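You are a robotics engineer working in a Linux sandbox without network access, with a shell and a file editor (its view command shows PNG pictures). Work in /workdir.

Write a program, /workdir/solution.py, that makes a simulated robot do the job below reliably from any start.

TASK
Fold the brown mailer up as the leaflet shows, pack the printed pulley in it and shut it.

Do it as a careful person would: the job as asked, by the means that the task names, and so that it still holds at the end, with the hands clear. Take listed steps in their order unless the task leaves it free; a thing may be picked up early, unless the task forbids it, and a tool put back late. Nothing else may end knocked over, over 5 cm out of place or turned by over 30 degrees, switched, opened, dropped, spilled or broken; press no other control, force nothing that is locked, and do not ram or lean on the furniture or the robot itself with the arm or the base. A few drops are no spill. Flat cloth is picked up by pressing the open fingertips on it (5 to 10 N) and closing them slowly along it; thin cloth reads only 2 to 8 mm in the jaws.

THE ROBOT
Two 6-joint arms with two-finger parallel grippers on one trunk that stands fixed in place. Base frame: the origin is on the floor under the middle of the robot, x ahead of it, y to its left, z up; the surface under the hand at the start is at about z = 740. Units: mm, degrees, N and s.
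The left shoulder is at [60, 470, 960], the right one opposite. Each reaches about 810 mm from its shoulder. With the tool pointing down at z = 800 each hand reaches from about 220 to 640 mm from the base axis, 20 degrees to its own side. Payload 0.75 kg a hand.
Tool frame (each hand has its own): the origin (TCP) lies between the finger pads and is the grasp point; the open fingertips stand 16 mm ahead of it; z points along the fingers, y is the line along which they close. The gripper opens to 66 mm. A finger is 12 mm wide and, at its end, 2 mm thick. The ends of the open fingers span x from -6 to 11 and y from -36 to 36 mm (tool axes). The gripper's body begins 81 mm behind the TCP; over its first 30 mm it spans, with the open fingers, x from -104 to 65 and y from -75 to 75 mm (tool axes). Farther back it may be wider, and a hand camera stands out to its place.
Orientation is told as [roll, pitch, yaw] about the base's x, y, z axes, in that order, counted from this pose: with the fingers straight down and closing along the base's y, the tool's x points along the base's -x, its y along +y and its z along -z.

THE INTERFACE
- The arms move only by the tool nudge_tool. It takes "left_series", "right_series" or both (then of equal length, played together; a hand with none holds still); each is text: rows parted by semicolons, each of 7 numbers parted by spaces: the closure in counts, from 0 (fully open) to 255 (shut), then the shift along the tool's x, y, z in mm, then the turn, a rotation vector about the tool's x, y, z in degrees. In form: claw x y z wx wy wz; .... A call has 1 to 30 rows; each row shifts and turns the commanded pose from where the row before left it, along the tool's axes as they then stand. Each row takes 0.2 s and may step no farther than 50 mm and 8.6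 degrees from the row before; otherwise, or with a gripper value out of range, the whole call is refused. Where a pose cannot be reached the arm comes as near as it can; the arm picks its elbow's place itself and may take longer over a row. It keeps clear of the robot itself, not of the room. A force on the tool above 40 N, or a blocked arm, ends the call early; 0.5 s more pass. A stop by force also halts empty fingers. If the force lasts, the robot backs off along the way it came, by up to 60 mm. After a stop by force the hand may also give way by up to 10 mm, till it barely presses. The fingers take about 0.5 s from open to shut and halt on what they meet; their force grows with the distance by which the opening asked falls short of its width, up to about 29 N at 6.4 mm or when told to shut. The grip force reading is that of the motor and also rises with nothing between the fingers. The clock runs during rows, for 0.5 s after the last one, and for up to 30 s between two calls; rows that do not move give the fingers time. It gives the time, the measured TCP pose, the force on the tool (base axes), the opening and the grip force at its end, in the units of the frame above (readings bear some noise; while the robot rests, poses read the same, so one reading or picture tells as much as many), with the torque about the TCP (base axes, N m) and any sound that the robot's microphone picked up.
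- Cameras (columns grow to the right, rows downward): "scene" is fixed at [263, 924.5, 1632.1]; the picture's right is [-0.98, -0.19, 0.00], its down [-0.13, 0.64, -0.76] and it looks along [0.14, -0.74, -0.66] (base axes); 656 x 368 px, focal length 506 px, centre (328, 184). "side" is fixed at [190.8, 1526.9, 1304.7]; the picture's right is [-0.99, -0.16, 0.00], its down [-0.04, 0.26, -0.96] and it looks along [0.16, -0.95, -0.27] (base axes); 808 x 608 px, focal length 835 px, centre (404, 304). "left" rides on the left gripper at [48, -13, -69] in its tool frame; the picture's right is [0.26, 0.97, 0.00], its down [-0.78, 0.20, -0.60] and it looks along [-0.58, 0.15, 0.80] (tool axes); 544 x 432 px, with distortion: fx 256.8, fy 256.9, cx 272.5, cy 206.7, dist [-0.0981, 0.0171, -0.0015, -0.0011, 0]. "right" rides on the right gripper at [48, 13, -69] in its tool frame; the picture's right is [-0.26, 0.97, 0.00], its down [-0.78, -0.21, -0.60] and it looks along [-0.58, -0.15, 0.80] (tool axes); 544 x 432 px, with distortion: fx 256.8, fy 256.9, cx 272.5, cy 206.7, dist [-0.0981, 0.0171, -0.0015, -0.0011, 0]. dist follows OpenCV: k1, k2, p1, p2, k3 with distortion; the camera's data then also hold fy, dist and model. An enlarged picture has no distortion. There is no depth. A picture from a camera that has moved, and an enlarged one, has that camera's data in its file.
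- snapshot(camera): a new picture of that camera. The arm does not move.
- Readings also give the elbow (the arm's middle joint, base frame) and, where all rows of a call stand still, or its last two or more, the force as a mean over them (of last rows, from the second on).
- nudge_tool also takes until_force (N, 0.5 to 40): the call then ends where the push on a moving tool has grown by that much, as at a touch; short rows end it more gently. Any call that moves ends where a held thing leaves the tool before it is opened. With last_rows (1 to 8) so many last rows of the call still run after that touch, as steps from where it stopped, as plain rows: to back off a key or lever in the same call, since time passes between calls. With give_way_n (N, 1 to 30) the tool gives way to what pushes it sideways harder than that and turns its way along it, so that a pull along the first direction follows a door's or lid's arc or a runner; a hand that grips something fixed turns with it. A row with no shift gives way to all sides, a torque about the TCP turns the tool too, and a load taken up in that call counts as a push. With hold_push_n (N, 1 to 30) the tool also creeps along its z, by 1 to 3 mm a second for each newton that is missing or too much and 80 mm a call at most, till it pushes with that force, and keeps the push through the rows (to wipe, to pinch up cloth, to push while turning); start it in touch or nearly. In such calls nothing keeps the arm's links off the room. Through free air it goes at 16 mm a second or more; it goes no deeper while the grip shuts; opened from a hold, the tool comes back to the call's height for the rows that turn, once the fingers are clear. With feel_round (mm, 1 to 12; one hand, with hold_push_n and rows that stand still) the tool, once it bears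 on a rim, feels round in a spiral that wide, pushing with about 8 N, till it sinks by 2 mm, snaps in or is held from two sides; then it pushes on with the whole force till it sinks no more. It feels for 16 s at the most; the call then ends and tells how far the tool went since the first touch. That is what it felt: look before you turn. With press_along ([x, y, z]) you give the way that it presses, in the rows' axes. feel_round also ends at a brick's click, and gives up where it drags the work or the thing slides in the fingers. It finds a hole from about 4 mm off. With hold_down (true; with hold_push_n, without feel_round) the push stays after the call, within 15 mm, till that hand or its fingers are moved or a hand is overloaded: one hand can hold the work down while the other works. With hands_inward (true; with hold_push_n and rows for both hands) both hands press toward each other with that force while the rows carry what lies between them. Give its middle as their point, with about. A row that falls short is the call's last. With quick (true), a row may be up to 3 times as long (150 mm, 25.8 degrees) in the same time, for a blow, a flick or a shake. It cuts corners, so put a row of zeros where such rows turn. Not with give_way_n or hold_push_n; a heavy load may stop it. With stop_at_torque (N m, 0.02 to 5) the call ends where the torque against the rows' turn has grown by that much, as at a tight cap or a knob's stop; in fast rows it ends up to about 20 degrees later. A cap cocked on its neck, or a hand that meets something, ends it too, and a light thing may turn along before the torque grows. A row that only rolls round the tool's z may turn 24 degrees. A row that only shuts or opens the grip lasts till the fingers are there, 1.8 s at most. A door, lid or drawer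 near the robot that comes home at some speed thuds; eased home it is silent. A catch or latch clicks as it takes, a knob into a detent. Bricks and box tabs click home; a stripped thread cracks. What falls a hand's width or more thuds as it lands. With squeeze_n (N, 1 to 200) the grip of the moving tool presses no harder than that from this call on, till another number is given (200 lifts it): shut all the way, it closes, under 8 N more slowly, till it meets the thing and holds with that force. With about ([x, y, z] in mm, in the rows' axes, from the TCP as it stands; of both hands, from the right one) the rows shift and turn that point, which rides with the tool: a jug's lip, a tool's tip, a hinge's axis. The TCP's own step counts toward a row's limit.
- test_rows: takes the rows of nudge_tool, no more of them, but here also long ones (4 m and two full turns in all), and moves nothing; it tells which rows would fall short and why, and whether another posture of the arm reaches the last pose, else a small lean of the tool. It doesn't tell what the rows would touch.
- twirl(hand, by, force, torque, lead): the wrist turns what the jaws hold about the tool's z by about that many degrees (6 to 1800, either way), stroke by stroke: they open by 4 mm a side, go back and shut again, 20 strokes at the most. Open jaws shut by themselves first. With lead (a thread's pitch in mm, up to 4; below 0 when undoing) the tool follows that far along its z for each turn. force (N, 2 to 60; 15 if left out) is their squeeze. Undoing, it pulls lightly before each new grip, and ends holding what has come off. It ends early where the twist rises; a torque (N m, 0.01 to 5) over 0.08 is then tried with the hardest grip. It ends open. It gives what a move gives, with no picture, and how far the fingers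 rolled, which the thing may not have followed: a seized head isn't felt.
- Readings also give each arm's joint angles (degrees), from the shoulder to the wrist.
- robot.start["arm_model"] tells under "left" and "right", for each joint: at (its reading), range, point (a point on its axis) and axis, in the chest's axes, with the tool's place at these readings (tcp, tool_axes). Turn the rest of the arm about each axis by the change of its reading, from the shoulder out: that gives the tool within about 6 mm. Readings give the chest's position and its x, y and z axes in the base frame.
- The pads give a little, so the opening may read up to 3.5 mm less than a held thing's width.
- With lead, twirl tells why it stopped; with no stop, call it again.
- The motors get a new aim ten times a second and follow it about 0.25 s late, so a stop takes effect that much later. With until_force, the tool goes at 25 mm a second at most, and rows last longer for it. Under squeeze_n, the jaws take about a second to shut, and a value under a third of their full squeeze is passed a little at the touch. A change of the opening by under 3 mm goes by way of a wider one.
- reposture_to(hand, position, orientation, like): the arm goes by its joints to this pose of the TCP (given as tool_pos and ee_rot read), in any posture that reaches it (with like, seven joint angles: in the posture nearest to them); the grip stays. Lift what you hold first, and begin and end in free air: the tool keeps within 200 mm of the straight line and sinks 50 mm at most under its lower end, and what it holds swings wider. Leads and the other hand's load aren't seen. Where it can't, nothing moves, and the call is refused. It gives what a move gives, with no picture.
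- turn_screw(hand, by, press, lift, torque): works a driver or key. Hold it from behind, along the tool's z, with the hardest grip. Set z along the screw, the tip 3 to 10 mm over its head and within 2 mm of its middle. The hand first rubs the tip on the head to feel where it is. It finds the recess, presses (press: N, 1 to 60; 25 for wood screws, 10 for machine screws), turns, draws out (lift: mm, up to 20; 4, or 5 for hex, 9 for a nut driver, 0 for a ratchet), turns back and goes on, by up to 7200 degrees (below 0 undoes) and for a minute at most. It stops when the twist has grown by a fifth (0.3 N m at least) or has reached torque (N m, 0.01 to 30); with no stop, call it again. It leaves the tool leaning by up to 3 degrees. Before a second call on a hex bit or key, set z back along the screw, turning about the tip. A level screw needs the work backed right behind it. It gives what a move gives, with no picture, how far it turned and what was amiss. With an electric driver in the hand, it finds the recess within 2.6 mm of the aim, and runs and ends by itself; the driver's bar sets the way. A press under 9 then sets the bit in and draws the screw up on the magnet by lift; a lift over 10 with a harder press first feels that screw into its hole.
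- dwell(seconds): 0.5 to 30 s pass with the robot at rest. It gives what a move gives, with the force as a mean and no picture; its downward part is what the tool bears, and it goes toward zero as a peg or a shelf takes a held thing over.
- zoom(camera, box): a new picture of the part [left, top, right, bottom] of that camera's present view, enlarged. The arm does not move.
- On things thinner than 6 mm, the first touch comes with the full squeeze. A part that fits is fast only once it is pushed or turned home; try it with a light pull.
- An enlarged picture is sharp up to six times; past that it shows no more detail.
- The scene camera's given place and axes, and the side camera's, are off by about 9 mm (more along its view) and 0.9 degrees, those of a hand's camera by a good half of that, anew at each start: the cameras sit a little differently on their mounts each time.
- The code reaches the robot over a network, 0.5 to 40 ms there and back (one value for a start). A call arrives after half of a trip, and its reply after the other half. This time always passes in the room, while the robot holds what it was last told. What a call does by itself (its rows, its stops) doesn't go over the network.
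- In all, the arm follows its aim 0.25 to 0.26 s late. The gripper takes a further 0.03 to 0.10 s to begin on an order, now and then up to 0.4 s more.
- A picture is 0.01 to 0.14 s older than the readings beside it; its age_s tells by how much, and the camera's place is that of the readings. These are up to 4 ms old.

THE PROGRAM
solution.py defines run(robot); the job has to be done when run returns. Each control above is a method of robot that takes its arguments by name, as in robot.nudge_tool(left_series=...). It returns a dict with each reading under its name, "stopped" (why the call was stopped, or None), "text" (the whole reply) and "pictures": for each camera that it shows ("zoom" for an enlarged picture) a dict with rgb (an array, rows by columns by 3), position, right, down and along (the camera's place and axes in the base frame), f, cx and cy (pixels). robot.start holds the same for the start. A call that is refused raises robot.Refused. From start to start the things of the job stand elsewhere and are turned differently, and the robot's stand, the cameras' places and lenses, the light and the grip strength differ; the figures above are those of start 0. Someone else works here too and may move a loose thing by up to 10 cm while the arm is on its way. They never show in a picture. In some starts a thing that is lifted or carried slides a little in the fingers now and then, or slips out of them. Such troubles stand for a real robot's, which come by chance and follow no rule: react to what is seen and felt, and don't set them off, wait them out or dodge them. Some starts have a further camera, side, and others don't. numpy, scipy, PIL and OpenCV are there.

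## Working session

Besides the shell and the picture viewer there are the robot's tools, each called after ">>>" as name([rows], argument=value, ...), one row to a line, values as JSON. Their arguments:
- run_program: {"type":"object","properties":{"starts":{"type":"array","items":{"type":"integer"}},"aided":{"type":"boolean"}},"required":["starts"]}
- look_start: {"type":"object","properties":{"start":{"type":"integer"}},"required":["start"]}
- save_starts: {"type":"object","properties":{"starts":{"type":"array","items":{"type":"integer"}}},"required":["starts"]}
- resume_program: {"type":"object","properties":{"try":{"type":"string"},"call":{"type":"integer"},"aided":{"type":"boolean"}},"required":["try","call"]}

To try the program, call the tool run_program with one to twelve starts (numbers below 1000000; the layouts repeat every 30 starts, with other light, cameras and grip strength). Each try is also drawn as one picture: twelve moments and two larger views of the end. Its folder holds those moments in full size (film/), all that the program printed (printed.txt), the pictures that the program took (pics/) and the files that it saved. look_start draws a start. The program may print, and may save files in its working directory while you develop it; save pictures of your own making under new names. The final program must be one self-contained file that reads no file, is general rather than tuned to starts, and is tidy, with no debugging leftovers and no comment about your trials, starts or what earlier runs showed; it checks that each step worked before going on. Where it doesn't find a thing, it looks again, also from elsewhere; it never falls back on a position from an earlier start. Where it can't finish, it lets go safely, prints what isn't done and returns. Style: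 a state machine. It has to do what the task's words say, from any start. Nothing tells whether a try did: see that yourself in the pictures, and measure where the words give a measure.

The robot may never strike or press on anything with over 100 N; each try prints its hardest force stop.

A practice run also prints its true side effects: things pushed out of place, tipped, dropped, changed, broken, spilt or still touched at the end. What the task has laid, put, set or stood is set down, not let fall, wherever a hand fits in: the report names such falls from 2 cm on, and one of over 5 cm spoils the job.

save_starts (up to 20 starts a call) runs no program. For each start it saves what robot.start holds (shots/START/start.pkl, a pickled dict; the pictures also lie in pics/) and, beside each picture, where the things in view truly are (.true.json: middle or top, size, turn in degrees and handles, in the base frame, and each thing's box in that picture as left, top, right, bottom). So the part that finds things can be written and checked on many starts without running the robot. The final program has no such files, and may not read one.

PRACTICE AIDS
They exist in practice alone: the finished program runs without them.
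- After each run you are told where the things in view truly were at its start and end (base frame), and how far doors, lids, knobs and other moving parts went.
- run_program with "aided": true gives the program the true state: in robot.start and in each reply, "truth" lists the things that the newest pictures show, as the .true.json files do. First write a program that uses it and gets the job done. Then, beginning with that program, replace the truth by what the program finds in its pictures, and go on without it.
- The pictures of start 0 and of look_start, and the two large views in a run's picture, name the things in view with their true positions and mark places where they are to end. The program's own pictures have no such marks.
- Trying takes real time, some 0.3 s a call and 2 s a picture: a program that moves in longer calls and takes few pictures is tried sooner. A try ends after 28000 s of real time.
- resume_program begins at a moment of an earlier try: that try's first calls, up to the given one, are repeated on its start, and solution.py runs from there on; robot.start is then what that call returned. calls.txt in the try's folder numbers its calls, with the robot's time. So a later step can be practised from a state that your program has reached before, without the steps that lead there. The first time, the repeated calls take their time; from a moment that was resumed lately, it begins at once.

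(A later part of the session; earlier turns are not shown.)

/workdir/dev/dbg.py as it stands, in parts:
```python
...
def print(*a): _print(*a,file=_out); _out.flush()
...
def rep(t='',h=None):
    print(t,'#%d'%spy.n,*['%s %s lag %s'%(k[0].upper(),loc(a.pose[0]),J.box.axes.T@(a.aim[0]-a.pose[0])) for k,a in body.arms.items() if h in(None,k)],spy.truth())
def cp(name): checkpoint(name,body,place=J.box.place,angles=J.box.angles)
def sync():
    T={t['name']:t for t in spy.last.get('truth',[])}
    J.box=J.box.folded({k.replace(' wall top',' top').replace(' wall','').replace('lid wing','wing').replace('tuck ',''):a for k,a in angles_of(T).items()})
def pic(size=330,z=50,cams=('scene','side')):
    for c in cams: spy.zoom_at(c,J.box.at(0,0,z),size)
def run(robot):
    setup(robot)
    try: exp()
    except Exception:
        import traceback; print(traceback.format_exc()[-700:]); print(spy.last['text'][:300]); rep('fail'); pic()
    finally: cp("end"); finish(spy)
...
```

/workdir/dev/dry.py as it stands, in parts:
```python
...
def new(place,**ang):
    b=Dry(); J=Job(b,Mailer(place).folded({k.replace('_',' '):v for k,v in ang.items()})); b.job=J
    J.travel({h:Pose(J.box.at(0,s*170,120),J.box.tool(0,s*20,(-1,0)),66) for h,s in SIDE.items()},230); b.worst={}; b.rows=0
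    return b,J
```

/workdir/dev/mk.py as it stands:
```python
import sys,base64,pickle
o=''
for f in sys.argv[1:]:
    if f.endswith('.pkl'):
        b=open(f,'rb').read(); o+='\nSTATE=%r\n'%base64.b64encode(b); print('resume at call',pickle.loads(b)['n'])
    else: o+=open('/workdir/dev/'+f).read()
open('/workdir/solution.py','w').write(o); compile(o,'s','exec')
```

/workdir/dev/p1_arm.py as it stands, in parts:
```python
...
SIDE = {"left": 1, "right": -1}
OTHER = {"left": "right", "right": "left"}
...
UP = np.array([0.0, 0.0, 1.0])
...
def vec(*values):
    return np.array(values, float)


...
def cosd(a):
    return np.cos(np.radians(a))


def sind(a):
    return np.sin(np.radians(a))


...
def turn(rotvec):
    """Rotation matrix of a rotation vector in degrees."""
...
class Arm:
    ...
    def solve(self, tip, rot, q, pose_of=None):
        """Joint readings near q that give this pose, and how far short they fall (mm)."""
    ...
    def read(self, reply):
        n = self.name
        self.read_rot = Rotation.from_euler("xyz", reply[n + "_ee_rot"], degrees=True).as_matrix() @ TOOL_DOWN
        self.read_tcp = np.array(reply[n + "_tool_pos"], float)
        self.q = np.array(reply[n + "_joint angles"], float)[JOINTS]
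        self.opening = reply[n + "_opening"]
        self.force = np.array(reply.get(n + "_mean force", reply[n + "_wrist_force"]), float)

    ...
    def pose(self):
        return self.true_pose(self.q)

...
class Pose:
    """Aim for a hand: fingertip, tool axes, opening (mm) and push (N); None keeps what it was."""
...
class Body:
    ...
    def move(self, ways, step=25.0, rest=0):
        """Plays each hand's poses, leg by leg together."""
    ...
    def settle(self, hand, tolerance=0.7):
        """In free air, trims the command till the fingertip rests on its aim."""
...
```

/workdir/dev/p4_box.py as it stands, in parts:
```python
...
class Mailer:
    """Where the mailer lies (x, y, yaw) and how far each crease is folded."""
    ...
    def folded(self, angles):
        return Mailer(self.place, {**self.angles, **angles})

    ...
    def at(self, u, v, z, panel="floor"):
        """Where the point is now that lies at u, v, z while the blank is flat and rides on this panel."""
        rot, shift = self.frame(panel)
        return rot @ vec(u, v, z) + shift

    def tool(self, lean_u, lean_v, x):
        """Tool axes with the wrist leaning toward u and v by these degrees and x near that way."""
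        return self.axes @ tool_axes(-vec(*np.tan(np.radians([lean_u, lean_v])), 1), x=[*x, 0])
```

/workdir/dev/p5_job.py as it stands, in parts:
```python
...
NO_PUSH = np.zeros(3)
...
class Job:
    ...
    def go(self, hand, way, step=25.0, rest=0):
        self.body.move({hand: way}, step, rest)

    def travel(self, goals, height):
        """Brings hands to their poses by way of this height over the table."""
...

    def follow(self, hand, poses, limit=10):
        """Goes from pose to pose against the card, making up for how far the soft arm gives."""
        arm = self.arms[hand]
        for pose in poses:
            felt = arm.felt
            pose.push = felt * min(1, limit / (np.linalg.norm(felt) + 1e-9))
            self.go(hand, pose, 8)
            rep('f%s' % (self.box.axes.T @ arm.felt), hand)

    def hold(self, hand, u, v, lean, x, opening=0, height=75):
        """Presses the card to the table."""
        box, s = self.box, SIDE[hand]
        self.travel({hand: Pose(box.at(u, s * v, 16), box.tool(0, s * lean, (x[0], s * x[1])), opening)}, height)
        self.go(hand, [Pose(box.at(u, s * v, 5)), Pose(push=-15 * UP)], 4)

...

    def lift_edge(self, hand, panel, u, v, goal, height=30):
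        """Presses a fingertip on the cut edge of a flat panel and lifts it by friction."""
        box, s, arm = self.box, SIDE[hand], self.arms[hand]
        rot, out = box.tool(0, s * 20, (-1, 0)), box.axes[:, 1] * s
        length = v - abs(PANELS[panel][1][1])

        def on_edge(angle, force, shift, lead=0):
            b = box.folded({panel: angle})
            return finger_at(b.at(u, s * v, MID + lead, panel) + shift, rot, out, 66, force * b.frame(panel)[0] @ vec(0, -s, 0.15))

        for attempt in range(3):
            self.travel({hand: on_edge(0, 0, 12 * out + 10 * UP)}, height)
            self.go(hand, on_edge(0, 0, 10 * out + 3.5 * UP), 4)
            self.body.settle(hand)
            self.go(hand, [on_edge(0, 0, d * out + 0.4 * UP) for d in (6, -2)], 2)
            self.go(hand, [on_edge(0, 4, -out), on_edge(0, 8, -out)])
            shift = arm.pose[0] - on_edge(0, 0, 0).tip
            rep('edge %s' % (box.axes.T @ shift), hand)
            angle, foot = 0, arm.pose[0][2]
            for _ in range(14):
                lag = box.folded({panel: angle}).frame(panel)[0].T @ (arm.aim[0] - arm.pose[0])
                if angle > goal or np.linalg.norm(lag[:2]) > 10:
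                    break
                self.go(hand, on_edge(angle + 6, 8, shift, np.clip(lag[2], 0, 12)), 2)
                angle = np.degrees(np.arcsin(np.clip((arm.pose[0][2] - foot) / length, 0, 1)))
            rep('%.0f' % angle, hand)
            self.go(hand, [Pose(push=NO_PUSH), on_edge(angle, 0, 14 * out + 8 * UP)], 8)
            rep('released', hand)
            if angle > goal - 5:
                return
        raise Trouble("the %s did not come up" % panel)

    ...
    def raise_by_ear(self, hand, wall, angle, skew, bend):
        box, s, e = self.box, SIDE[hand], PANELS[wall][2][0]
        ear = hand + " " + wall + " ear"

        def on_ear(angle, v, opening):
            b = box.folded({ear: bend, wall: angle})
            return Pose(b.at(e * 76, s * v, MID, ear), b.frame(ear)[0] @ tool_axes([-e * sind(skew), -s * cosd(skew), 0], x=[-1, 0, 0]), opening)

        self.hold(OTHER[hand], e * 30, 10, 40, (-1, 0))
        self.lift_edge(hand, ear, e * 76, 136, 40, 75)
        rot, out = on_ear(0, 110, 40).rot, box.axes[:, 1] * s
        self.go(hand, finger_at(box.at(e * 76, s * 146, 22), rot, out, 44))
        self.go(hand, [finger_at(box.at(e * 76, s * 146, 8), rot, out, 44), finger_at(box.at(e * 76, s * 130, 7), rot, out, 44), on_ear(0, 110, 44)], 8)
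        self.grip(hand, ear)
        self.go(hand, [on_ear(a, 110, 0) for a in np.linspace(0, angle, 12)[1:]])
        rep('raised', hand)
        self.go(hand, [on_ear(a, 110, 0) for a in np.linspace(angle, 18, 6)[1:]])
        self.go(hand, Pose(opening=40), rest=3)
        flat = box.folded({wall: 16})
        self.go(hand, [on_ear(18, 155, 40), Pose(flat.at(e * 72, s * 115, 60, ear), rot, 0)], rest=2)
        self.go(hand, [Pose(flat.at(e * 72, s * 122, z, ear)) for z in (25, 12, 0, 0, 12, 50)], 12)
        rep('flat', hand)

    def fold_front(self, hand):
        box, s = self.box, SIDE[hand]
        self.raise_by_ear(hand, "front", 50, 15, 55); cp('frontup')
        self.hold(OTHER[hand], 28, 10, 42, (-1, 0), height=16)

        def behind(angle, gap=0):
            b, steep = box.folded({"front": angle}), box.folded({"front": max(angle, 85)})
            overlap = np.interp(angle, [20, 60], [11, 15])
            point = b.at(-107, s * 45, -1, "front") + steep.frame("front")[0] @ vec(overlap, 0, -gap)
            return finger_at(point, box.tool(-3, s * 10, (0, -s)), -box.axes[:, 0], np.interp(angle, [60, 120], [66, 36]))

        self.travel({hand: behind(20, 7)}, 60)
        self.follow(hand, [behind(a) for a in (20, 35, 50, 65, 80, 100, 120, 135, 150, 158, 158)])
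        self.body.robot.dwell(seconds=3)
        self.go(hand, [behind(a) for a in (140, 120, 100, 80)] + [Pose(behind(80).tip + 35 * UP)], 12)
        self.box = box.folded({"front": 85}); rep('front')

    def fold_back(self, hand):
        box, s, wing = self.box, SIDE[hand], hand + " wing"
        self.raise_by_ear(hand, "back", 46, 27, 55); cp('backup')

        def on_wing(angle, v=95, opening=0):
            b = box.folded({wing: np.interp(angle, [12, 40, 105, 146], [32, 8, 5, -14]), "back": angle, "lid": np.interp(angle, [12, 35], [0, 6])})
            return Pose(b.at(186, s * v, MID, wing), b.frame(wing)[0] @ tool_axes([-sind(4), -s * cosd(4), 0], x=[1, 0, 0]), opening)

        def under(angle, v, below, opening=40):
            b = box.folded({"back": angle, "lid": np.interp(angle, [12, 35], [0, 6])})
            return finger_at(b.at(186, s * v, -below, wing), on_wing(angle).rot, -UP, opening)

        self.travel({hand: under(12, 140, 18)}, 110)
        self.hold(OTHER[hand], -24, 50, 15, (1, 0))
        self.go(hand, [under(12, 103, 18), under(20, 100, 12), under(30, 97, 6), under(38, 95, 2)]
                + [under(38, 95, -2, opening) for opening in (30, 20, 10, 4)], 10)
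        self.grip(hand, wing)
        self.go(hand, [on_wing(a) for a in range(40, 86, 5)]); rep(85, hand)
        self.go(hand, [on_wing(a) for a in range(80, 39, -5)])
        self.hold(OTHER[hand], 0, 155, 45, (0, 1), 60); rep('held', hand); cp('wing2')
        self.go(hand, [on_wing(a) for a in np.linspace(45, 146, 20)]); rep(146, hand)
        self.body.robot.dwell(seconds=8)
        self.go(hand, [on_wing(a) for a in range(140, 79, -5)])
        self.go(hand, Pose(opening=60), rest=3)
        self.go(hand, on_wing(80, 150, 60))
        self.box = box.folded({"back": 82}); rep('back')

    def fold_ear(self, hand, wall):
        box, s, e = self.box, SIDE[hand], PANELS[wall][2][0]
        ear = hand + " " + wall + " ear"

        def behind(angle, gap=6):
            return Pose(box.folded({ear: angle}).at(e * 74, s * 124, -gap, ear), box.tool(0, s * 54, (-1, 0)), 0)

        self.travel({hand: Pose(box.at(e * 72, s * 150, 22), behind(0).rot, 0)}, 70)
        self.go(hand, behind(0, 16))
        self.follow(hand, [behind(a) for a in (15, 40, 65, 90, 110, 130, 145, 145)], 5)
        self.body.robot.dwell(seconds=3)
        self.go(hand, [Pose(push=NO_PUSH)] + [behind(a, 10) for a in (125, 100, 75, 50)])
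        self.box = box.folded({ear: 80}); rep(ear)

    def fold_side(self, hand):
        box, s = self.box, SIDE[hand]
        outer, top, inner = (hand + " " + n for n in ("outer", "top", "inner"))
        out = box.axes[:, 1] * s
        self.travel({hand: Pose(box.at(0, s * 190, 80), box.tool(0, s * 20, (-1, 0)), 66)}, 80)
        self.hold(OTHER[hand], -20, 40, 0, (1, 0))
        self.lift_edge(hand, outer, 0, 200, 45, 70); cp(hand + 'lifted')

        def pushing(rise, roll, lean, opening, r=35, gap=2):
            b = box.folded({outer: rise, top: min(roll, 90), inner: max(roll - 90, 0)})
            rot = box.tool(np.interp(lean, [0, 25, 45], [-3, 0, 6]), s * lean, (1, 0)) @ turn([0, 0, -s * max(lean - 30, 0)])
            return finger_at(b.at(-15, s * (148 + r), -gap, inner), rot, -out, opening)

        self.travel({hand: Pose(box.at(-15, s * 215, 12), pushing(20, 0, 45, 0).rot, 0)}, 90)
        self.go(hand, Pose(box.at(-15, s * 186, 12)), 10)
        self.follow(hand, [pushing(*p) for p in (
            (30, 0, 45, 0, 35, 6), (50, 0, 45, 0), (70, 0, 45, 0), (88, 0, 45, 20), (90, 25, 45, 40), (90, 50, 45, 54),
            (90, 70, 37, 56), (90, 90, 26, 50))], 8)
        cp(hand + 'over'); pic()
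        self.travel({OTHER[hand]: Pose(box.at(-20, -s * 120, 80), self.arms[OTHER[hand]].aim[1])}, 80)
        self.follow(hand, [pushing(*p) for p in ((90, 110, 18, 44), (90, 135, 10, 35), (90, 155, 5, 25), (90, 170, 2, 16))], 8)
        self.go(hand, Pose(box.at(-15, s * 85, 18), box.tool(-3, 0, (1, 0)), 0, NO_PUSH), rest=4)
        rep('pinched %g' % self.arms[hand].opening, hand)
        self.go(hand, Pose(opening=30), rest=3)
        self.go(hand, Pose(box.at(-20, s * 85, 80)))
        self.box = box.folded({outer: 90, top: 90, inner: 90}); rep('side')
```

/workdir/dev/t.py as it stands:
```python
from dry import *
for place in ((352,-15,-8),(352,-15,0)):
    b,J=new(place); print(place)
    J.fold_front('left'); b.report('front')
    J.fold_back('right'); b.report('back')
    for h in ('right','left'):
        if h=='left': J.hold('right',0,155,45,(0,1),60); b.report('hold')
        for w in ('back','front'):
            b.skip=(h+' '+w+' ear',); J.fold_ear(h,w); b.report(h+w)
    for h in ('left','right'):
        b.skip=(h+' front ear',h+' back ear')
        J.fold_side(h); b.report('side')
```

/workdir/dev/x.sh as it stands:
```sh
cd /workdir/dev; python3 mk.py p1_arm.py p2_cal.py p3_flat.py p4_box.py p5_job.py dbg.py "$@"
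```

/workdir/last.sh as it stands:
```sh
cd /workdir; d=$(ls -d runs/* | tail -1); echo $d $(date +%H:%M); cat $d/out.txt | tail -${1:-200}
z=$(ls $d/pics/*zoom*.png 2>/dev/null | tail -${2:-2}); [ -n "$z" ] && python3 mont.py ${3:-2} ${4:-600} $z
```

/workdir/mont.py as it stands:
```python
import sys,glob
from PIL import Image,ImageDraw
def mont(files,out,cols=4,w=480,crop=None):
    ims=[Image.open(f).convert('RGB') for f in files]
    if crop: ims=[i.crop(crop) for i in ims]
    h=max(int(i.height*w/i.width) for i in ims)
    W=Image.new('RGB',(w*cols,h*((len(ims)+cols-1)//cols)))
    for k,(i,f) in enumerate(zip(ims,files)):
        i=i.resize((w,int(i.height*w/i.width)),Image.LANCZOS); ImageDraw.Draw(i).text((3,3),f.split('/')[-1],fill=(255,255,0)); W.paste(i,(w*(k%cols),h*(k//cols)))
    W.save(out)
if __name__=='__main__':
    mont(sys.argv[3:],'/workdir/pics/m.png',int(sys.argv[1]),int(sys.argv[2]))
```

```bash
cd /workdir/dev && python3 - <<'E'
s=open('p5_job.py').read()
def R(a,b):
    global s
    assert a in s,a
    s=s.replace(a,b)
R("turn([0, 0, -s * max(lean - 30, 0)])","turn([0, 0, s * max(lean - 28, 0)])")
R("        self.travel({hand: Pose(box.at(0, s * 190, 80), box.tool(0, s * 20, (-1, 0)), 66)}, 80)\n","        self.park({hand: -1, OTHER[hand]: 1})\n")
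R("    def follow(",'''    def park(self, facing):
        """Draws hands back beside the mailer and turns their cameras toward the lid (1) or from it (-1)."""
        box = self.box
        spot = {h: box.at(-10, SIDE[h] * 210, 85) for h in facing}
        self.travel({h: Pose(spot[h], self.arms[h].aim[1]) for h in facing}, 85)
        self.travel({h: Pose(spot[h], box.tool(0, SIDE[h] * 15, (x, 0))) for h, x in facing.items()}, 85)

    def follow(''')
R("(90, 70, 37, 56), (90, 90, 26, 50))], 8)","(90, 70, 37, 56))], 8)")
R("for p in ((90, 110,","for p in ((90, 90, 26, 50), (90, 110,")
R('self.raise_by_ear(hand, "back", 46','self.raise_by_ear(OTHER[hand], "back", 46')
R("        self.travel({hand: under(12, 140, 18)}, 110)\n","        self.park({hand: -1, OTHER[hand]: 1})\n        self.travel({hand: under(12, 140, 18)}, 110)\n")
R("self.hold(OTHER[hand], 28, 10, 42,","self.hold(OTHER[hand], 28, 20, 42,")
open('p5_job.py','w').write(s)
s=open('t.py').read().replace("(352,-15,-8),(352,-15,0)","(355,-15,-6),(375,-15,-4)")
open('t.py','w').write(s)
E
python3 t.py; grep -n "" p5_job.py | sed -n '205,212p' | cut -c1-110
```

```text
(355, -15, -6)
== front rows 177 | speed -53 l raise_by_ear:116; q5 14 l raise_by_ear:124
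== back rows 325 | limit 5 l 2 raise_by_ear:117; table 10 r rail fold_back:160
== rightback rows 45 | R>right wing 4 rail follow:43
== rightfront rows 35 | stand 17 r cam tr@fold_ear:180
== hold rows 26 | 
== leftback rows 48 | L>left wing 4 rail follow:43
== leftfront rows 35 | 
== side rows 204 | miss -4 l fold_side:211; limit 0 l 6 follow:43; hands 19 finger rail follow:43; L>front 0 finger fold_side:210
== side rows 261 | miss -5 r fold_side:208; limit 0 l 6 tr@park:34; hands 19 rail finger follow:43; R>front 1 finger fold_side:210
(375, -15, -4)
== front rows 177 | speed -55 l raise_by_ear:116; q5 13 l raise_by_ear:124
== back rows 326 | limit 2 l 2 raise_by_ear:117; table 10 r rail fold_back:160
== rightback rows 45 | R>right wing 4 rail follow:43
== rightfront rows 35 | 
== hold rows 26 | 
== leftback rows 48 | L>left wing 4 rail follow:43
== leftfront rows 35 | 
== side rows 205 | miss -4 l fold_side:211; limit 0 l 6 follow:43; hands 19 finger rail follow:43; L>front 0 finger fold_side:210
== side rows 261 | miss -4 r fold_side:208; limit 0 l 6 tr@park:34; hands 19 rail finger follow:43; R>front 1 finger fold_side:210
205:        cp(hand + 'over'); pic()
206:        self.travel({OTHER[hand]: Pose(box.at(-20, -s * 120, 80), self.arms[OTHER[hand]].aim[1])}, 80)
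207:        self.follow(hand, [pushing(*p) for p in ((90, 90, 26, 50), (90, 110, 18, 44), (90, 135, 10, 35), (
208:        self.go(hand, Pose(box.at(-15, s * 85, 18), box.tool(-3, 0, (1, 0)), 0, NO_PUSH), rest=4)
209:        rep('pinched %g' % self.arms[hand].opening, hand)
210:        self.go(hand, Pose(opening=30), rest=3)
211:        self.go(hand, Pose(box.at(-20, s * 85, 80)))
212:        self.box = box.folded({outer: 90, top: 90, inner: 90}); rep('side')
```

```bash
cd /workdir/dev && cat > t3.py <<'E'
from dry import *
b,J=new((355,-15,-6)); box=J.box
for h,s in SIDE.items():
    a=b.arms[h]; a.limits[5]=[-400,400]; q=np.r_[a.q[:3],0,50,-110]
    for lean,lu,v,z in ((0,-3,85,18),(26,0,68,45),(37,4,70,55),(45,6,80,75),(45,6,130,70),(45,6,190,12)):
        r=[]
        for tw in (0,15):
            rot=box.tool(lu,s*lean,(1,0))@turn([0,0,s*tw]); q,m=a.solve(box.at(-15,s*v,z),rot,q); r.append(q[3:].copy())
        print(h,lean,v,*r)
E
python3 t3.py
```

```text
left 0 85 [  -3.   52. -129.] [  -3.   52. -144.]
left 26 68 [  35.   35. -165.] [  35.   35. -180.]
left 37 70 [  57.   38. -189.] [  57.   38. -204.]
left 45 80 [  69.   43. -203.] [  69.   43. -218.]
left 45 130 [  70.   45. -210.] [  70.   45. -226.]
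left 45 190 [  75.   46. -228.] [  75.   46. -243.]
right 0 85 [  -4.   48. -116.] [  -4.   48. -131.]
right 26 68 [  36.   25. -156.] [  37.   25. -171.]
right 37 70 [  70.   27. -192.] [  70.   27. -208.]
right 45 80 [  86.   33. -211.] [  86.   33. -226.]
right 45 130 [  88.   36. -220.] [  88.   36. -235.]
right 45 190 [  98.   41. -243.] [  98.   41. -259.]
```

```bash
cd /workdir/dev && python3 - <<'E'
s=open('p5_job.py').read()
def R(a,b):
    global s
    assert a in s,a
    s=s.replace(a,b)
R("rot = box.tool(np.interp(lean, [0, 25, 45], [-3, 0, 6]), s * lean, (1, 0)) @ turn([0, 0, s * max(lean - 28, 0)])","twist = np.interp(rise + roll, [35, 110], [90, 0])\n            rot = box.tool(np.interp(lean, [0, 25, 45], [-3, 0, 6]), s * lean, (cosd(twist), s * sind(twist)))")
R("""(30, 0, 45, 0, 35, 6), (50, 0, 45, 0), (70, 0, 45, 0), (88, 0, 45, 20), (90, 25, 45, 40), (90, 50, 45, 54),
            (90, 70, 37, 56))], 8)""","""(30, 0, 45, 0, 42, 10), (50, 0, 42, 0, 38, 7), (70, 0, 35, 0, 35, 5), (88, 0, 28, 0, 35, 3), (90, 25, 26, 20), (90, 50, 26, 56),
            (90, 72, 26, 54))], 8)""")
R("self.hold(OTHER[hand], -20, 40, 0, (1, 0))","self.hold(OTHER[hand], -20, 46, 3, (1, 0))")
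R("self.go(hand, Pose(box.at(-15, s * 186, 12)), 10)","self.go(hand, Pose(box.at(-15, s * 192, 14)), 10)")
open('p5_job.py','w').write(s)
E
python3 t.py
```

```text
(355, -15, -6)
== front rows 177 | speed -53 l raise_by_ear:116; q5 14 l raise_by_ear:124
== back rows 325 | limit 5 l 2 raise_by_ear:117; table 10 r rail fold_back:160
== rightback rows 45 | R>right wing 4 rail follow:43
== rightfront rows 35 | stand 17 r cam tr@fold_ear:180
== hold rows 26 | 
== leftback rows 48 | L>left wing 4 rail follow:43
== leftfront rows 35 | 
== side rows 197 | 
== side rows 210 | 
(375, -15, -4)
== front rows 177 | speed -55 l raise_by_ear:116; q5 13 l raise_by_ear:124
== back rows 326 | limit 2 l 2 raise_by_ear:117; table 10 r rail fold_back:160
== rightback rows 45 | R>right wing 4 rail follow:43
== rightfront rows 35 | 
== hold rows 26 | 
== leftback rows 48 | L>left wing 4 rail follow:43
== leftfront rows 35 | 
== side rows 198 | 
== side rows 207 | 
```

```bash
cd /workdir/dev && cat >> dbg.py <<'E'
def resync():
    sync(); m={t['name']:t for t in spy.last['truth']}['brown mailer']
    J.box=Mailer(vec(m['centre'][0]+2.2,m['centre'][1]-.3,m['yaw']+90),J.box.angles)
E
cat > e.py <<'E'
def exp():
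    J.fold_front('left'); resync(); cp('front')
    J.fold_back('right'); resync(); cp('back'); pic()
    for h in ('right','left'):
        if h=='left': J.hold('right',0,155,45,(0,1),60)
        for w in ('back','front'): J.fold_ear(h,w); resync()
    cp('ears'); pic()
    for h in ('left','right'):
        J.fold_side(h); resync(); cp(h+'side'); pic()
E
sh x.sh e.py ../runs/018_start1/cp_placed.pkl
```

```text
resume at call 27
```

>>> resume_program(try="018_start1", call=27, aided=true)

```text
start 1: the program ran to its end; ended at 333 s after 185 calls; force stops 0; side effects: po box is still touched; picture: runs/026_start1/film.png
truly, at the start (base frame, mm): brown mailer middle [393.0, 18.0, 741.0], turned -96.0 degrees; printed pulley middle [562.0, 301.0, 756.0], turned 72.0 degrees; brown mailer inside top [397.0, 17.0, 743.0], turned -96.0 degrees; brown mailer right front ear middle [304.0, -83.0, 741.0], turned to -0.0 degrees (shut 90.0, open 0.0); brown mailer right outer wall middle [382.0, -97.0, 741.0], turned to -0.0 degrees (shut 90.0, open 0.0); brown mailer right wall top middle [379.0, -127.0, 741.0], turned to 0.0 degrees (shut 90.0, open 0.0); brown mailer right inner wall middle [376.0, -156.0, 741.0], turned to 0.0 degrees (shut 90.0, open 0.0); brown mailer front wall middle [313.0, 25.0, 741.0], turned to 0.0 degrees (shut 90.0, open 0.0); brown mailer right back ear middle [461.0, -98.0, 741.0], turned to 0.0 degrees (shut 90.0, open 0.0); brown mailer back wall middle [473.0, 10.0, 741.0], turned to -0.0 degrees (shut 90.0, open 0.0); brown mailer left inner wall middle [410.0, 191.0, 741.0], turned to 0.0 degrees (shut 90.0, open 0.0); brown mailer left wall top middle [407.0, 162.0, 741.0], turned to 0.0 degrees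 (shut 90.0, open 0.0); brown mailer left front ear middle [325.0, 133.0, 741.0], turned to -0.0 degrees (shut 90.0, open 0.0); brown mailer left outer wall middle [404.0, 132.0, 741.0], turned to -0.0 degrees (shut 90.0, open 0.0); brown mailer right lid wing middle [543.0, -94.0, 741.0], turned to 0.0 degrees (shut 90.0, open 0.0); brown mailer lid middle [552.0, 2.0, 741.0], turned to -0.0 degrees (shut 90.0, open 0.0)
truly, at the end (base frame, mm): brown mailer middle [391.0, -7.0, 741.0], turned -96.0 degrees; printed pulley middle [562.0, 301.0, 756.0], turned 72.0 degrees; brown mailer inside top [395.0, -8.0, 743.0], turned -96.0 degrees; brown mailer left inner wall middle [409.0, 165.0, 750.0], turned to 15.5 degrees (shut 90.0, open 0.0); brown mailer right front ear middle [342.0, -91.0, 773.0], turned to 80.6 degrees (shut 90.0, open 0.0); brown mailer left wall top middle [406.0, 137.0, 742.0], turned to 1.2 degrees (shut 90.0, open 0.0); brown mailer front wall middle [329.0, -1.0, 766.0], turned to 71.5 degrees (shut 90.0, open 0.0); brown mailer right outer wall middle [379.0, -122.0, 742.0], turned to 0.7 degrees (shut 90.0, open 0.0); brown mailer right back ear middle [421.0, -101.0, 773.0], turned to 77.7 degrees (shut 90.0, open 0.0); brown mailer left outer wall middle [403.0, 107.0, 742.0], turned to 0.8 degrees (shut 90.0, open 0.0); brown mailer back wall middle [453.0, -14.0, 767.0], turned to 71.9 degrees (shut 90.0, open 0.0); brown mailer right wall top middle [375.0, -151.0, 742.0], turned to -0.8 degrees (shut 90.0, open 0.0); brown mailer left back ear middle [440.0, 76.0, 773.0], turned to 82.2 degrees (shut 90.0, open 0.0); brown mailer left front ear middle [361.0, 83.0, 773.0], turned to 85.8 degrees (shut 90.0, open 0.0); brown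 mailer right inner wall middle [372.0, -181.0, 742.0], turned to 0.7 degrees (shut 90.0, open 0.0); brown mailer left lid wing middle [484.0, 79.0, 844.0], turned to 0.0 degrees (shut 90.0, open 0.0)
truly, parts that move: brown mailer right front ear turns from 90 (shut) to 0 (open) degrees: -0 at the start, -10.2 to 140.6 on the way, 80.6 at the end; brown mailer right outer wall turns from 90 (shut) to 0 (open) degrees: -0 at the start, -0.1 to 1.7 on the way, 0.7 at the end; brown mailer right wall top turns from 90 (shut) to 0 (open) degrees: 0 at the start, -1 to 0.2 on the way, -0.8 at the end; brown mailer right inner wall turns from 90 (shut) to 0 (open) degrees: 0 at the start, 0 to 1.2 on the way, 0.7 at the end; brown mailer front wall turns from 90 (shut) to 0 (open) degrees: 0 at the start, 0 to 139.7 on the way, 71.5 at the end; brown mailer right back ear turns from 90 (shut) to 0 (open) degrees: 0 at the start, -4.9 to 137.8 on the way, 77.7 at the end; brown mailer back wall turns from 90 (shut) to 0 (open) degrees: -0 at the start, -0 to 82.5 on the way, 71.9 at the end; brown mailer left inner wall turns from 90 (shut) to 0 (open) degrees: 0 at the start, 0 to 37.5 on the way, 15.5 at the end
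```

```bash
sh /workdir/last.sh 150 6 2 500
```

```text
runs/026_start1 16:25
edge [-0.3 0.8 -1.5] #36 L [-76 106 11] lag [0.3 -1.8 1.5] box 375,-4,-3 t0 
46 #43 L [-77 90 48] lag [0.4 2.0 -1.9] lfe=45
released #44 L [-76 104 55] lag [0.2 -0.1 2.0] lfe=18
grip 2 #47 L [-77 99 21] lag [0.8 0.1 0.6] lfe=55
raised #48 L [-54 100 32] lag [1.7 -0.8 -0.4] F=49
flat #52 L [-58 121 52] lag [-0.2 0.7 1.0] box 375,-3,-3 t0 F=15 lfe=10
CHECKPOINT frontup 52
f[0.4 -1.0 -0.8] #56 L [-72 47 7] lag [1.8 -1.7 1.1] box 376,-2,-3 t0 
f[1.1 -0.9 -0.4] #57 L [-69 45 15] lag [4 -0.2 4] F=22
f[2.7 -0.8 0.4] #58 L [-65 44 23] lag [9 0.7 6] F=31
f[4 -0.7 0.4] #59 L [-52 44 31] lag [6 0.6 4] box 383,-4,-4 t0 F=43
f[4 -0.6 -2.8] #60 L [-36 43 41] lag [-0.5 1.9 -1.0] box 387,-5,-5 t0 F=64
f[2.6 0.5 -2.7] #61 L [-24 46 40] lag [-2.9 -0.6 0.5] F=82
f[2.8 0.2 -5] #62 L [-19 45 38] lag [-0.0 -0.3 -0.9] box 387,-5,-6 t0 F=95
f[4 0.0 -9] #63 L [-15 45 32] lag [4 0.3 -0.9] F=104
f[4 -0.2 -10] #64 L [-6 45 22] lag [2.0 -0.0 1.6] box 388,-5,-6 t0 F=128 lfe=1
f[5 -0.5 -11] #65 L [-3 44 19] lag [1.5 0.7 -0.5] F=136 lfe=-2 rfe=-2
f[5 -1.1 -10] #66 L [-2.8 45 18] lag [1.0 -0.2 1.0] F=138 lfe=-5 rfe=-6
front #68 L [-37 45 73] lag [1.0 -0.5 2.3] R [40 -25 4] lag [-12 5 1.2] F=79 lfe=0 rfe=-0
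CHECKPOINT front 68
edge [-27 -41 2.0] #78 L [49 64 15] lag [27 40 -2.0] box 387,-4,-6 t0 
0 #78 L [49 64 15] lag [27 40 -2.0] 
released #79 L [75 119 17] lag [0.7 0.4 4] 
edge [-26 -41 3] #87 L [50 64 16] lag [26 40 -3] 
0 #87 L [50 64 16] lag [26 40 -3] 
released #88 L [77 120 19] lag [-0.7 -0.9 1.9] 
edge [0.8 -1.7 -0.8] #93 L [77 103 12] lag [-0.8 0.7 0.8] box 388,-5,-8 t0 
53 #100 L [76 80 53] lag [1.1 9 -6] box 389,-6,-8 t0 lbe=54
released #101 L [75 99 57] lag [0.9 -0.2 5] lbe=24
grip 2.2 #104 L [77 100 21] lag [-0.9 -0.4 0.9] lbe=54
raised #105 L [57 100 29] lag [-2.1 -0.9 2.0] box 387,-5,-7 t0 B=39 lbe=56
flat #109 L [56 122 49] lag [1.8 -0.5 4] box 387,-4,-7 t0 B=9 lbe=11
CHECKPOINT backup 109
grip 2 #116 R [151 -96 92] lag [-0.3 1.6 -1.2] box 386,-4,-7 t0 B=37 lid=8 rw=8
85 #117 R [58 -97 136] lag [-2.0 2.2 -2.6] box 385,-4,-8 t0 B=80 lid=11 rw=5
held #120 R [149 -96 97] lag [-1.2 1.1 -3] box 388,-4,-7 t0 B=43 lid=3
CHECKPOINT wing2 120
146 #121 R [-56 -95 78] lag [-1.3 0.9 -6] lid=16 lbe=-1 rbe=-2 rw=-12 B=137
back #125 L [1.9 155 6] lag [-1.9 -0.1 -1.0] R [62 -151 135] lag [-0.8 1.6 -1.7] box 389,-5,-7 t0 lbe=5 rw=1 B=80
CHECKPOINT back 125
f[0.8 1.8 -2.5] #130 R [58 -127 22] lag [-3 2.5 -0.5] box 390,-5,-7 t0 rbe=16
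f[-0.2 0.9 -2.0] #131 R [39 -121 23] lag [-0.8 1.4 1.5] rbe=39
f[-4 -5 -0.7] #132 R [23 -109 25] lag [3 0.8 1.1] rbe=63
f[-1.6 -1.2 -1.8] #133 R [16 -96 26] lag [4 3 1.6] rbe=80
f[-0.0 0.5 -2.0] #134 R [14 -80 26] lag [5 1.2 2.1] rbe=100
f[1.9 3 -2.3] #135 R [20 -67 26] lag [3 1.1 1.0] B=77 rbe=120
f[-0.8 -1.5 0.2] #136 R [29 -56 27] lag [0.1 -1.3 -0.9] B=72 lid=4 rbe=138
f[0.8 0.2 1.6] #137 R [28 -56 27] lag [1.9 -1.2 -0.8] 
right back ear #139 L [-1.0 155 7] lag [-2.7 0.3 -1.5] R [36 -119 29] lag [-0.5 -0.4 -4] rbe=78
f[3 5 -3] #142 R [-56 -123 22] lag [1.0 -1.4 -0.2] F=84 rfe=14
f[4 6 -2.3] #143 R [-38 -119 26] lag [-1.1 -0.4 -1.3] box 391,-5,-6 t0 F=87 rfe=34
f[1.3 2.4 -0.1] #144 R [-24 -108 30] lag [-2.5 -0.5 -2.7] rfe=61
f[0.7 1.3 -1.7] #145 R [-20 -91 32] lag [0.0 -1.8 -4] F=85 rfe=86
f[-0.1 0.5 -1.1] #146 R [-18 -80 29] lag [-0.9 1.6 -0.1] rfe=105
f[-0.1 0.2 0.3] #147 R [-24 -66 29] lag [0.4 0.3 -1.1] F=77 rfe=129
f[3 7 -2.4] #148 R [-28 -58 30] lag [-1.7 0.2 -4] F=72 rfe=140
f[1.7 4 -2.4] #149 R [-27 -55 31] lag [-3 -1.9 -5] 
right front ear #151 L [-2.7 154 6] lag [-2.0 0.9 -0.8] R [-36 -119 28] lag [0.5 0.2 -2.6] rfe=81
f[1.1 -0.9 1.6] #156 L [57 126 18] lag [1.2 -1.7 3] box 391,-5,-7 t0 lbe=21
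f[2.4 -2.3 1.0] #157 L [45 120 27] lag [-3 -0.8 -0.7] box 391,-5,-7 t1 lbe=36
f[4 -4 1.3] #158 L [34 109 30] lag [-4 -0.9 0.0] lbe=60
f[2.0 -2.5 0.7] #159 L [26 92 33] lag [-2.5 0.1 -0.8] B=74 lbe=85
f[0.2 -1.3 -0.9] #160 L [27 79 36] lag [-3 -0.4 -2.9] box 391,-5,-7 t2 lbe=107 ro=2
f[-1.0 0.4 -1.1] #161 L [24 64 31] lag [3 2.0 0.5] box 392,-5,-7 t0 lbe=129 ro=-0
f[0.4 -0.5 0.3] #162 L [29 57 26] lag [4 0.5 2.9] lbe=142
f[1.0 -0.7 1.4] #163 L [31 56 27] lag [2.7 1.1 2.0] 
left back ear #165 L [38 122 27] lag [0.6 -2.6 0.6] R [1.2 -155 6] lag [-1.2 -0.3 -1.2] B=72 lbe=82
f[-1.2 0.2 -1.1] #168 L [-59 124 19] lag [1.8 1.0 1.9] lfe=23
f[0.1 -0.3 -0.1] #169 L [-47 119 24] lag [5 0.4 2.7] box 392,-5,-7 t1 F=76 lfe=36
f[0.2 -0.4 0.4] #170 L [-31 109 28] lag [1.8 -0.8 2.1] lfe=60
f[2.4 -2.4 0.6] #171 L [-25 93 31] lag [1.4 -0.1 1.5] lfe=85
f[2.0 -2.1 0.4] #172 L [-21 78 35] lag [-1.7 0.6 -2.5] box 392,-5,-7 t2 lfe=107
f[1.3 -1.8 0.0] #173 L [-24 66 33] lag [-3 -0.4 -1.6] box 392,-5,-7 t1 lfe=127
f[-3.0 2.6 -1.4] #174 L [-31 56 30] lag [-1.8 0.9 -0.8] box 392,-5,-7 t0 F=72 lfe=143
f[-3.0 2.6 -0.6] #175 L [-37 60 24] lag [4 -2.5 6] lfe=149
left front ear #177 L [-40 119 26] lag [1.4 -0.3 1.3] R [2.7 -154 6] lag [-0.9 -0.7 -1.1] lfe=86
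CHECKPOINT ears 177
edge [1.2 -0.5 -1.2] #188 L [1.2 169 12] lag [-1.2 -0.5 1.2] box 392,-6,-7 t0 
22 #191 L [0.1 149 53] lag [1.2 14 -6] box 391,-7,-6 t0 lt=13 li=38
released #192 L [0.3 175 60] lag [-0.3 -0.1 2.4] lt=-1 li=14
edge [-2.0 -5 1.0] #200 L [-2.0 164 14] lag [2.0 4 -1.0] 
9 #201 L [-8 147 30] lag [6 17 -5] box 391,-8,-6 t0 lt=9 li=33
released #202 L [-1.4 182 36] lag [1.4 0.0 1.1] lt=1 li=15
edge [-6 -13 2.1] #209 L [-6 156 15] lag [6 12 -2.1] box 391,-7,-6 t0 lt=3 li=20
0 #209 L [-6 156 15] lag [6 12 -2.1] 
released #210 L [-0.8 183 20] lag [0.8 0.3 0.6] lt=1 li=16
Traceback (most recent call last):
  File "solution.py", line 795, in run
    try: exp()
         ~~~^^
  File "solution.py", line 820, in exp
    J.fold_side(h); resync(); cp(h+'side'); pic()
    ~~~~~~~~~~~^^^
  File "solution.py", line 708, in fold_side
    self.lift_edge(hand, outer, 0, 200, 45, 70); cp(hand + 'lifted')
    ~~~~~~~~~~~~~~^^^^^^^^^^^^^^^^^^^^^^^^^^^^^
  File "solution.py", line 612, in lift_edge
    raise Trouble("the %s did not come up" % panel)
<run_path>.Trouble: the left outer did not come up

clock: 333.3
left_tool_pos: [418.4, 181.0, 775.5]
left_ee_rot: [-19.7, 1.2, -2.0]
left_wrist_force: [5.3, -3.2, -2.0]
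left_torque: [0.01, 0.1, 0.1]
left_opening: 65.8
left_finger_force: 0.0
left_joint angles: [31.3, 33.7, 0.0, 101.6, 28.6, 39.5, 8.0]
left_elbow: [244.8, 358.1, 1177.0]
right_tool_pos
fail #210 L [-0.8 183 20] lag [0.8 0.3 0.6] R [-22 -49 4] lag [2.5 3 1.2] 
CHECKPOINT end 212
```

View /workdir/pics/m.png

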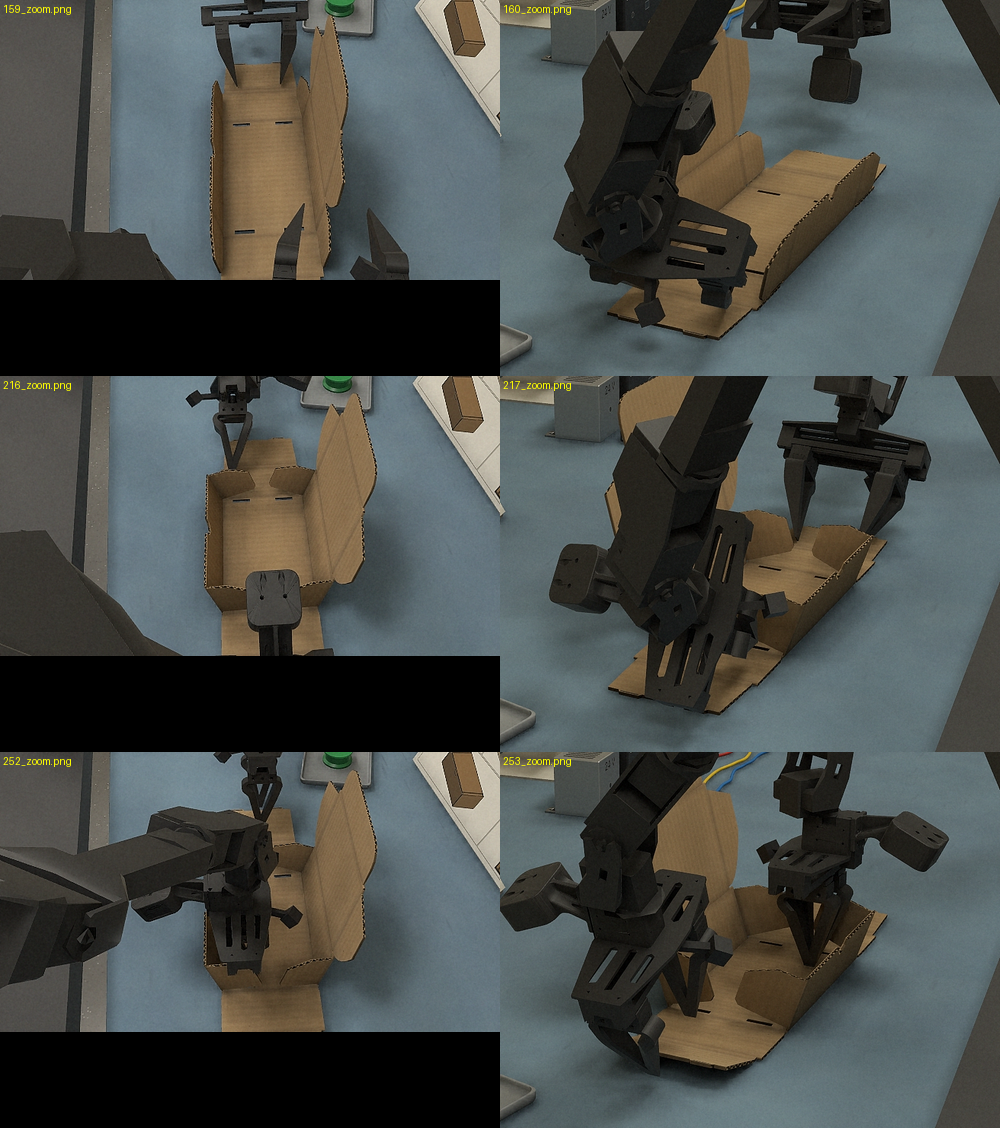

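```bash
cd /workdir/dev && python3 - <<'E'
s=open('p5_job.py').read()
def R(a,b):
    global s
    assert a in s,a
    s=s.replace(a,b)
R('''    def park(''','''    def press(self, hand, way, step=8.0):
        """Moves one hand against the card while the other, if it holds the card down, pushes back."""
        way = way if isinstance(way, list) else [way]
        ways, down = {hand: way}, self.arms[OTHER[hand]].push[2]
        if down < -5:
            ways[OTHER[hand]] = [Pose(push=None if p.push is None else vec(*-0.7 * p.push[:2], down)) for p in way]
        self.body.move(ways, step)

    def park(''')
R("            self.go(hand, pose, 8)\n","            self.press(hand, pose)\n")
i=s.index("            self.go(hand, on_edge(0, 0, 10 * out + 3.5"); j=s.index("            shift = arm.pose[0]")
s=s[:i]+'''            self.go(hand, on_edge(0, 0, 5 * out + 4 * UP), 4)
            self.body.settle(hand, 1.0)
            self.go(hand, [on_edge(0, 0, 5 * out - UP), Pose(push=-4 * UP)], 3)
            low = (arm.pose[0] - on_edge(0, 0, 0).tip) * UP
            rep('table %s' % low[2], hand)
            self.press(hand, [on_edge(0, 0, 5 * out + low), on_edge(0, 3, low), on_edge(0, force, low - out)], 3)
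'''+s[j:]
R("u, v, goal, height=30):","u, v, goal, force, height=75):")
R("self.go(hand, on_edge(angle + 6, 8, shift,","self.press(hand, on_edge(angle + 6, force, shift,")
R("self.go(hand, [Pose(push=NO_PUSH), on_edge(angle","self.press(hand, [Pose(push=NO_PUSH), on_edge(angle")
R("136, 40, 75)","136, 40, 7)")
R("self.lift_edge(hand, outer, 0, 200, 45, 70)","self.lift_edge(hand, inner, 0, 200, 45, 10)")
R("self.go(hand, [Pose(push=NO_PUSH)] + [behind(a, 10)","self.press(hand, [Pose(push=NO_PUSH)] + [behind(a, 10)")
R("self.go(hand, [behind(a) for a in (140,","self.press(hand, [behind(a) for a in (140,")
R("b = box.folded({outer: rise, top: min(roll, 90), inner: max(roll - 90, 0)})","bend = np.interp(roll, [0, 50, 135, 180], [0, 42, 50, 90])\n            b = box.folded({outer: rise, top: roll - bend, inner: bend})")
R("np.interp(rise + roll, [35, 110], [90, 0])","np.interp(rise + roll, [45, 135], [90, 0])")
R("""(30, 0, 45, 0, 42, 10), (50, 0, 42, 0, 38, 7), (70, 0, 35, 0, 35, 5), (88, 0, 28, 0, 35, 3), (90, 25, 26, 20), (90, 50, 26, 56),
            (90, 72, 26, 54))], 8)""","""(5, 30, 45, 0, 42, 10), (20, 38, 42, 0, 36, 6), (40, 40, 35, 0, 35, 5), (60, 40, 28, 0, 35, 4), (80, 40, 26, 20), (90, 50, 26, 56),
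            (90, 72, 26, 54))], 8)""")
R("Pose(box.at(-15, s * 215, 12), pushing(20, 0, 45, 0).rot, 0)","Pose(box.at(-8, s * 220, 14), pushing(20, 0, 45, 0).rot, 0)")
R("Pose(box.at(-15, s * 192, 14)), 10)","[Pose(box.at(-8, s * v, 9)) for v in (215, 200)], 10)")
R("for p in ((90, 90, 26, 50), (90, 110, 18, 44), (90, 135, 10, 35), (90, 155, 5, 25), (90, 170, 2, 16))], 8)","for p in ((90, 90, 26, 50), (90, 110, 18, 44), (90, 135, 10, 35))], 8); pic(250); cp(hand+'135')\n        self.follow(hand, [pushing(*p) for p in ((90, 155, 5, 25), (90, 170, 2, 16))], 8)")
open('p5_job.py','w').write(s)
s=open('dbg.py').read()
s=s.replace("print(traceback.format_exc()[-700:]); print(spy.last['text'][:300]);","print(traceback.format_exc()[-330:]);")
open('dbg.py','w').write(s)
E
python3 t.py | head -10
cat > e.py <<'E'
def exp():
    for h in ('left','right'):
        J.fold_side(h); resync(); cp(h+'side'); pic(250)
E
sh x.sh e.py ../runs/026_start1/cp_ears.pkl
```

```text
(355, -15, -6)
== front rows 175 | speed -53 l raise_by_ear:126; q5 14 l raise_by_ear:134
== back rows 324 | limit 5 l 2 raise_by_ear:127; table 10 r rail fold_back:170
== rightback rows 53 | R>right wing 4 rail press:36
== rightfront rows 43 | stand 17 r cam tr@fold_ear:190
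== hold rows 26 | 
== leftback rows 56 | L>left wing 4 rail press:36
== leftfront rows 43 | 
== side rows 171 | 
== side rows 184 | 
resume at call 177
```

>>> resume_program(try="026_start1", call=177, aided=true)

```text
start 1: the program ran to its end; ended at 387 s after 72 calls; force stops 0; side effects: po box right back ear is still touched; po box right inner is still touched; po box left side is still touched; po box left inner is still touched; picture: runs/027_start1/film.png
truly, at the start (base frame, mm): brown mailer middle [393.0, 18.0, 741.0], turned -96.0 degrees; printed pulley middle [562.0, 301.0, 756.0], turned 72.0 degrees; brown mailer inside top [397.0, 17.0, 743.0], turned -96.0 degrees; brown mailer right front ear middle [304.0, -83.0, 741.0], turned to -0.0 degrees (shut 90.0, open 0.0); brown mailer right outer wall middle [382.0, -97.0, 741.0], turned to -0.0 degrees (shut 90.0, open 0.0); brown mailer right wall top middle [379.0, -127.0, 741.0], turned to 0.0 degrees (shut 90.0, open 0.0); brown mailer right inner wall middle [376.0, -156.0, 741.0], turned to 0.0 degrees (shut 90.0, open 0.0); brown mailer front wall middle [313.0, 25.0, 741.0], turned to 0.0 degrees (shut 90.0, open 0.0); brown mailer right back ear middle [461.0, -98.0, 741.0], turned to 0.0 degrees (shut 90.0, open 0.0); brown mailer back wall middle [473.0, 10.0, 741.0], turned to -0.0 degrees (shut 90.0, open 0.0); brown mailer left inner wall middle [410.0, 191.0, 741.0], turned to 0.0 degrees (shut 90.0, open 0.0); brown mailer left wall top middle [407.0, 162.0, 741.0], turned to 0.0 degrees (shut 90.0, open 0.0); brown mailer left front ear middle [325.0, 133.0, 741.0], turned to -0.0 degrees (shut 90.0, open 0.0); brown mailer left outer wall middle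 [404.0, 132.0, 741.0], turned to -0.0 degrees (shut 90.0, open 0.0); brown mailer right lid wing middle [543.0, -94.0, 741.0], turned to 0.0 degrees (shut 90.0, open 0.0); brown mailer lid middle [552.0, 2.0, 741.0], turned to -0.0 degrees (shut 90.0, open 0.0)
truly, at the end (base frame, mm): brown mailer middle [372.0, -44.0, 743.0], turned -100.0 degrees; printed pulley middle [562.0, 301.0, 756.0], turned 72.0 degrees; brown mailer inside top [376.0, -45.0, 745.0], turned -100.0 degrees; brown mailer left front ear middle [354.0, 46.0, 770.0], turned to 89.7 degrees (shut 90.0, open 0.0); brown mailer left outer wall middle [388.0, 43.0, 768.0], turned to 90.2 degrees (shut 90.0, open 0.0); brown mailer left inner wall middle [387.0, 37.0, 771.0], turned to 116.1 degrees (shut 90.0, open 0.0); brown mailer right wall top middle [346.0, -187.0, 745.0], turned to -0.9 degrees (shut 90.0, open 0.0); brown mailer left wall top middle [388.0, 41.0, 796.0], turned to 63.7 degrees (shut 90.0, open 0.0); brown mailer right outer wall middle [351.0, -157.0, 745.0], turned to -1.3 degrees (shut 90.0, open 0.0); brown mailer right inner wall middle [341.0, -215.0, 744.0], turned to -0.1 degrees (shut 90.0, open 0.0); brown mailer right back ear middle [392.0, -145.0, 773.0], turned to 60.2 degrees (shut 90.0, open 0.0); brown mailer left back ear middle [421.0, 34.0, 770.0], turned to 89.7 degrees (shut 90.0, open 0.0); brown mailer right front ear middle [322.0, -124.0, 773.0], turned to 80.8 degrees (shut 90.0, open 0.0); brown mailer front wall middle [315.0, -33.0, 769.0], turned to 81.4 degrees (shut 90.0, open 0.0); brown mailer right lid wing middle [421.0, -149.0, 851.0], turned to 0.7 degrees (shut 90.0, open 0.0); brown mailer back wall middle [429.0, -54.0, 770.0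], turned to 81.5 degrees (shut 90.0, open 0.0)
truly, parts that move: brown mailer right front ear turns from 90 (shut) to 0 (open) degrees: -0 at the start, -10.2 to 140.6 on the way, 80.8 at the end; brown mailer right outer wall turns from 90 (shut) to 0 (open) degrees: -0 at the start, -1.7 to 4.1 on the way, -1.3 at the end; brown mailer right wall top turns from 90 (shut) to 0 (open) degrees: 0 at the start, -1.2 to 0.2 on the way, -0.9 at the end; brown mailer right inner wall turns from 90 (shut) to 0 (open) degrees: 0 at the start, -0.5 to 1.2 on the way, -0.1 at the end; brown mailer front wall turns from 90 (shut) to 0 (open) degrees: 0 at the start, 0 to 139.7 on the way, 81.4 at the end; brown mailer right back ear turns from 90 (shut) to 0 (open) degrees: 0 at the start, -4.9 to 137.8 on the way, 60.2 at the end; brown mailer back wall turns from 90 (shut) to 0 (open) degrees: -0 at the start, -0 to 82.5 on the way, 81.5 at the end; brown mailer left inner wall turns from 90 (shut) to 0 (open) degrees: 0 at the start, 0 to 122.3 on the way, 116.1 at the end
```

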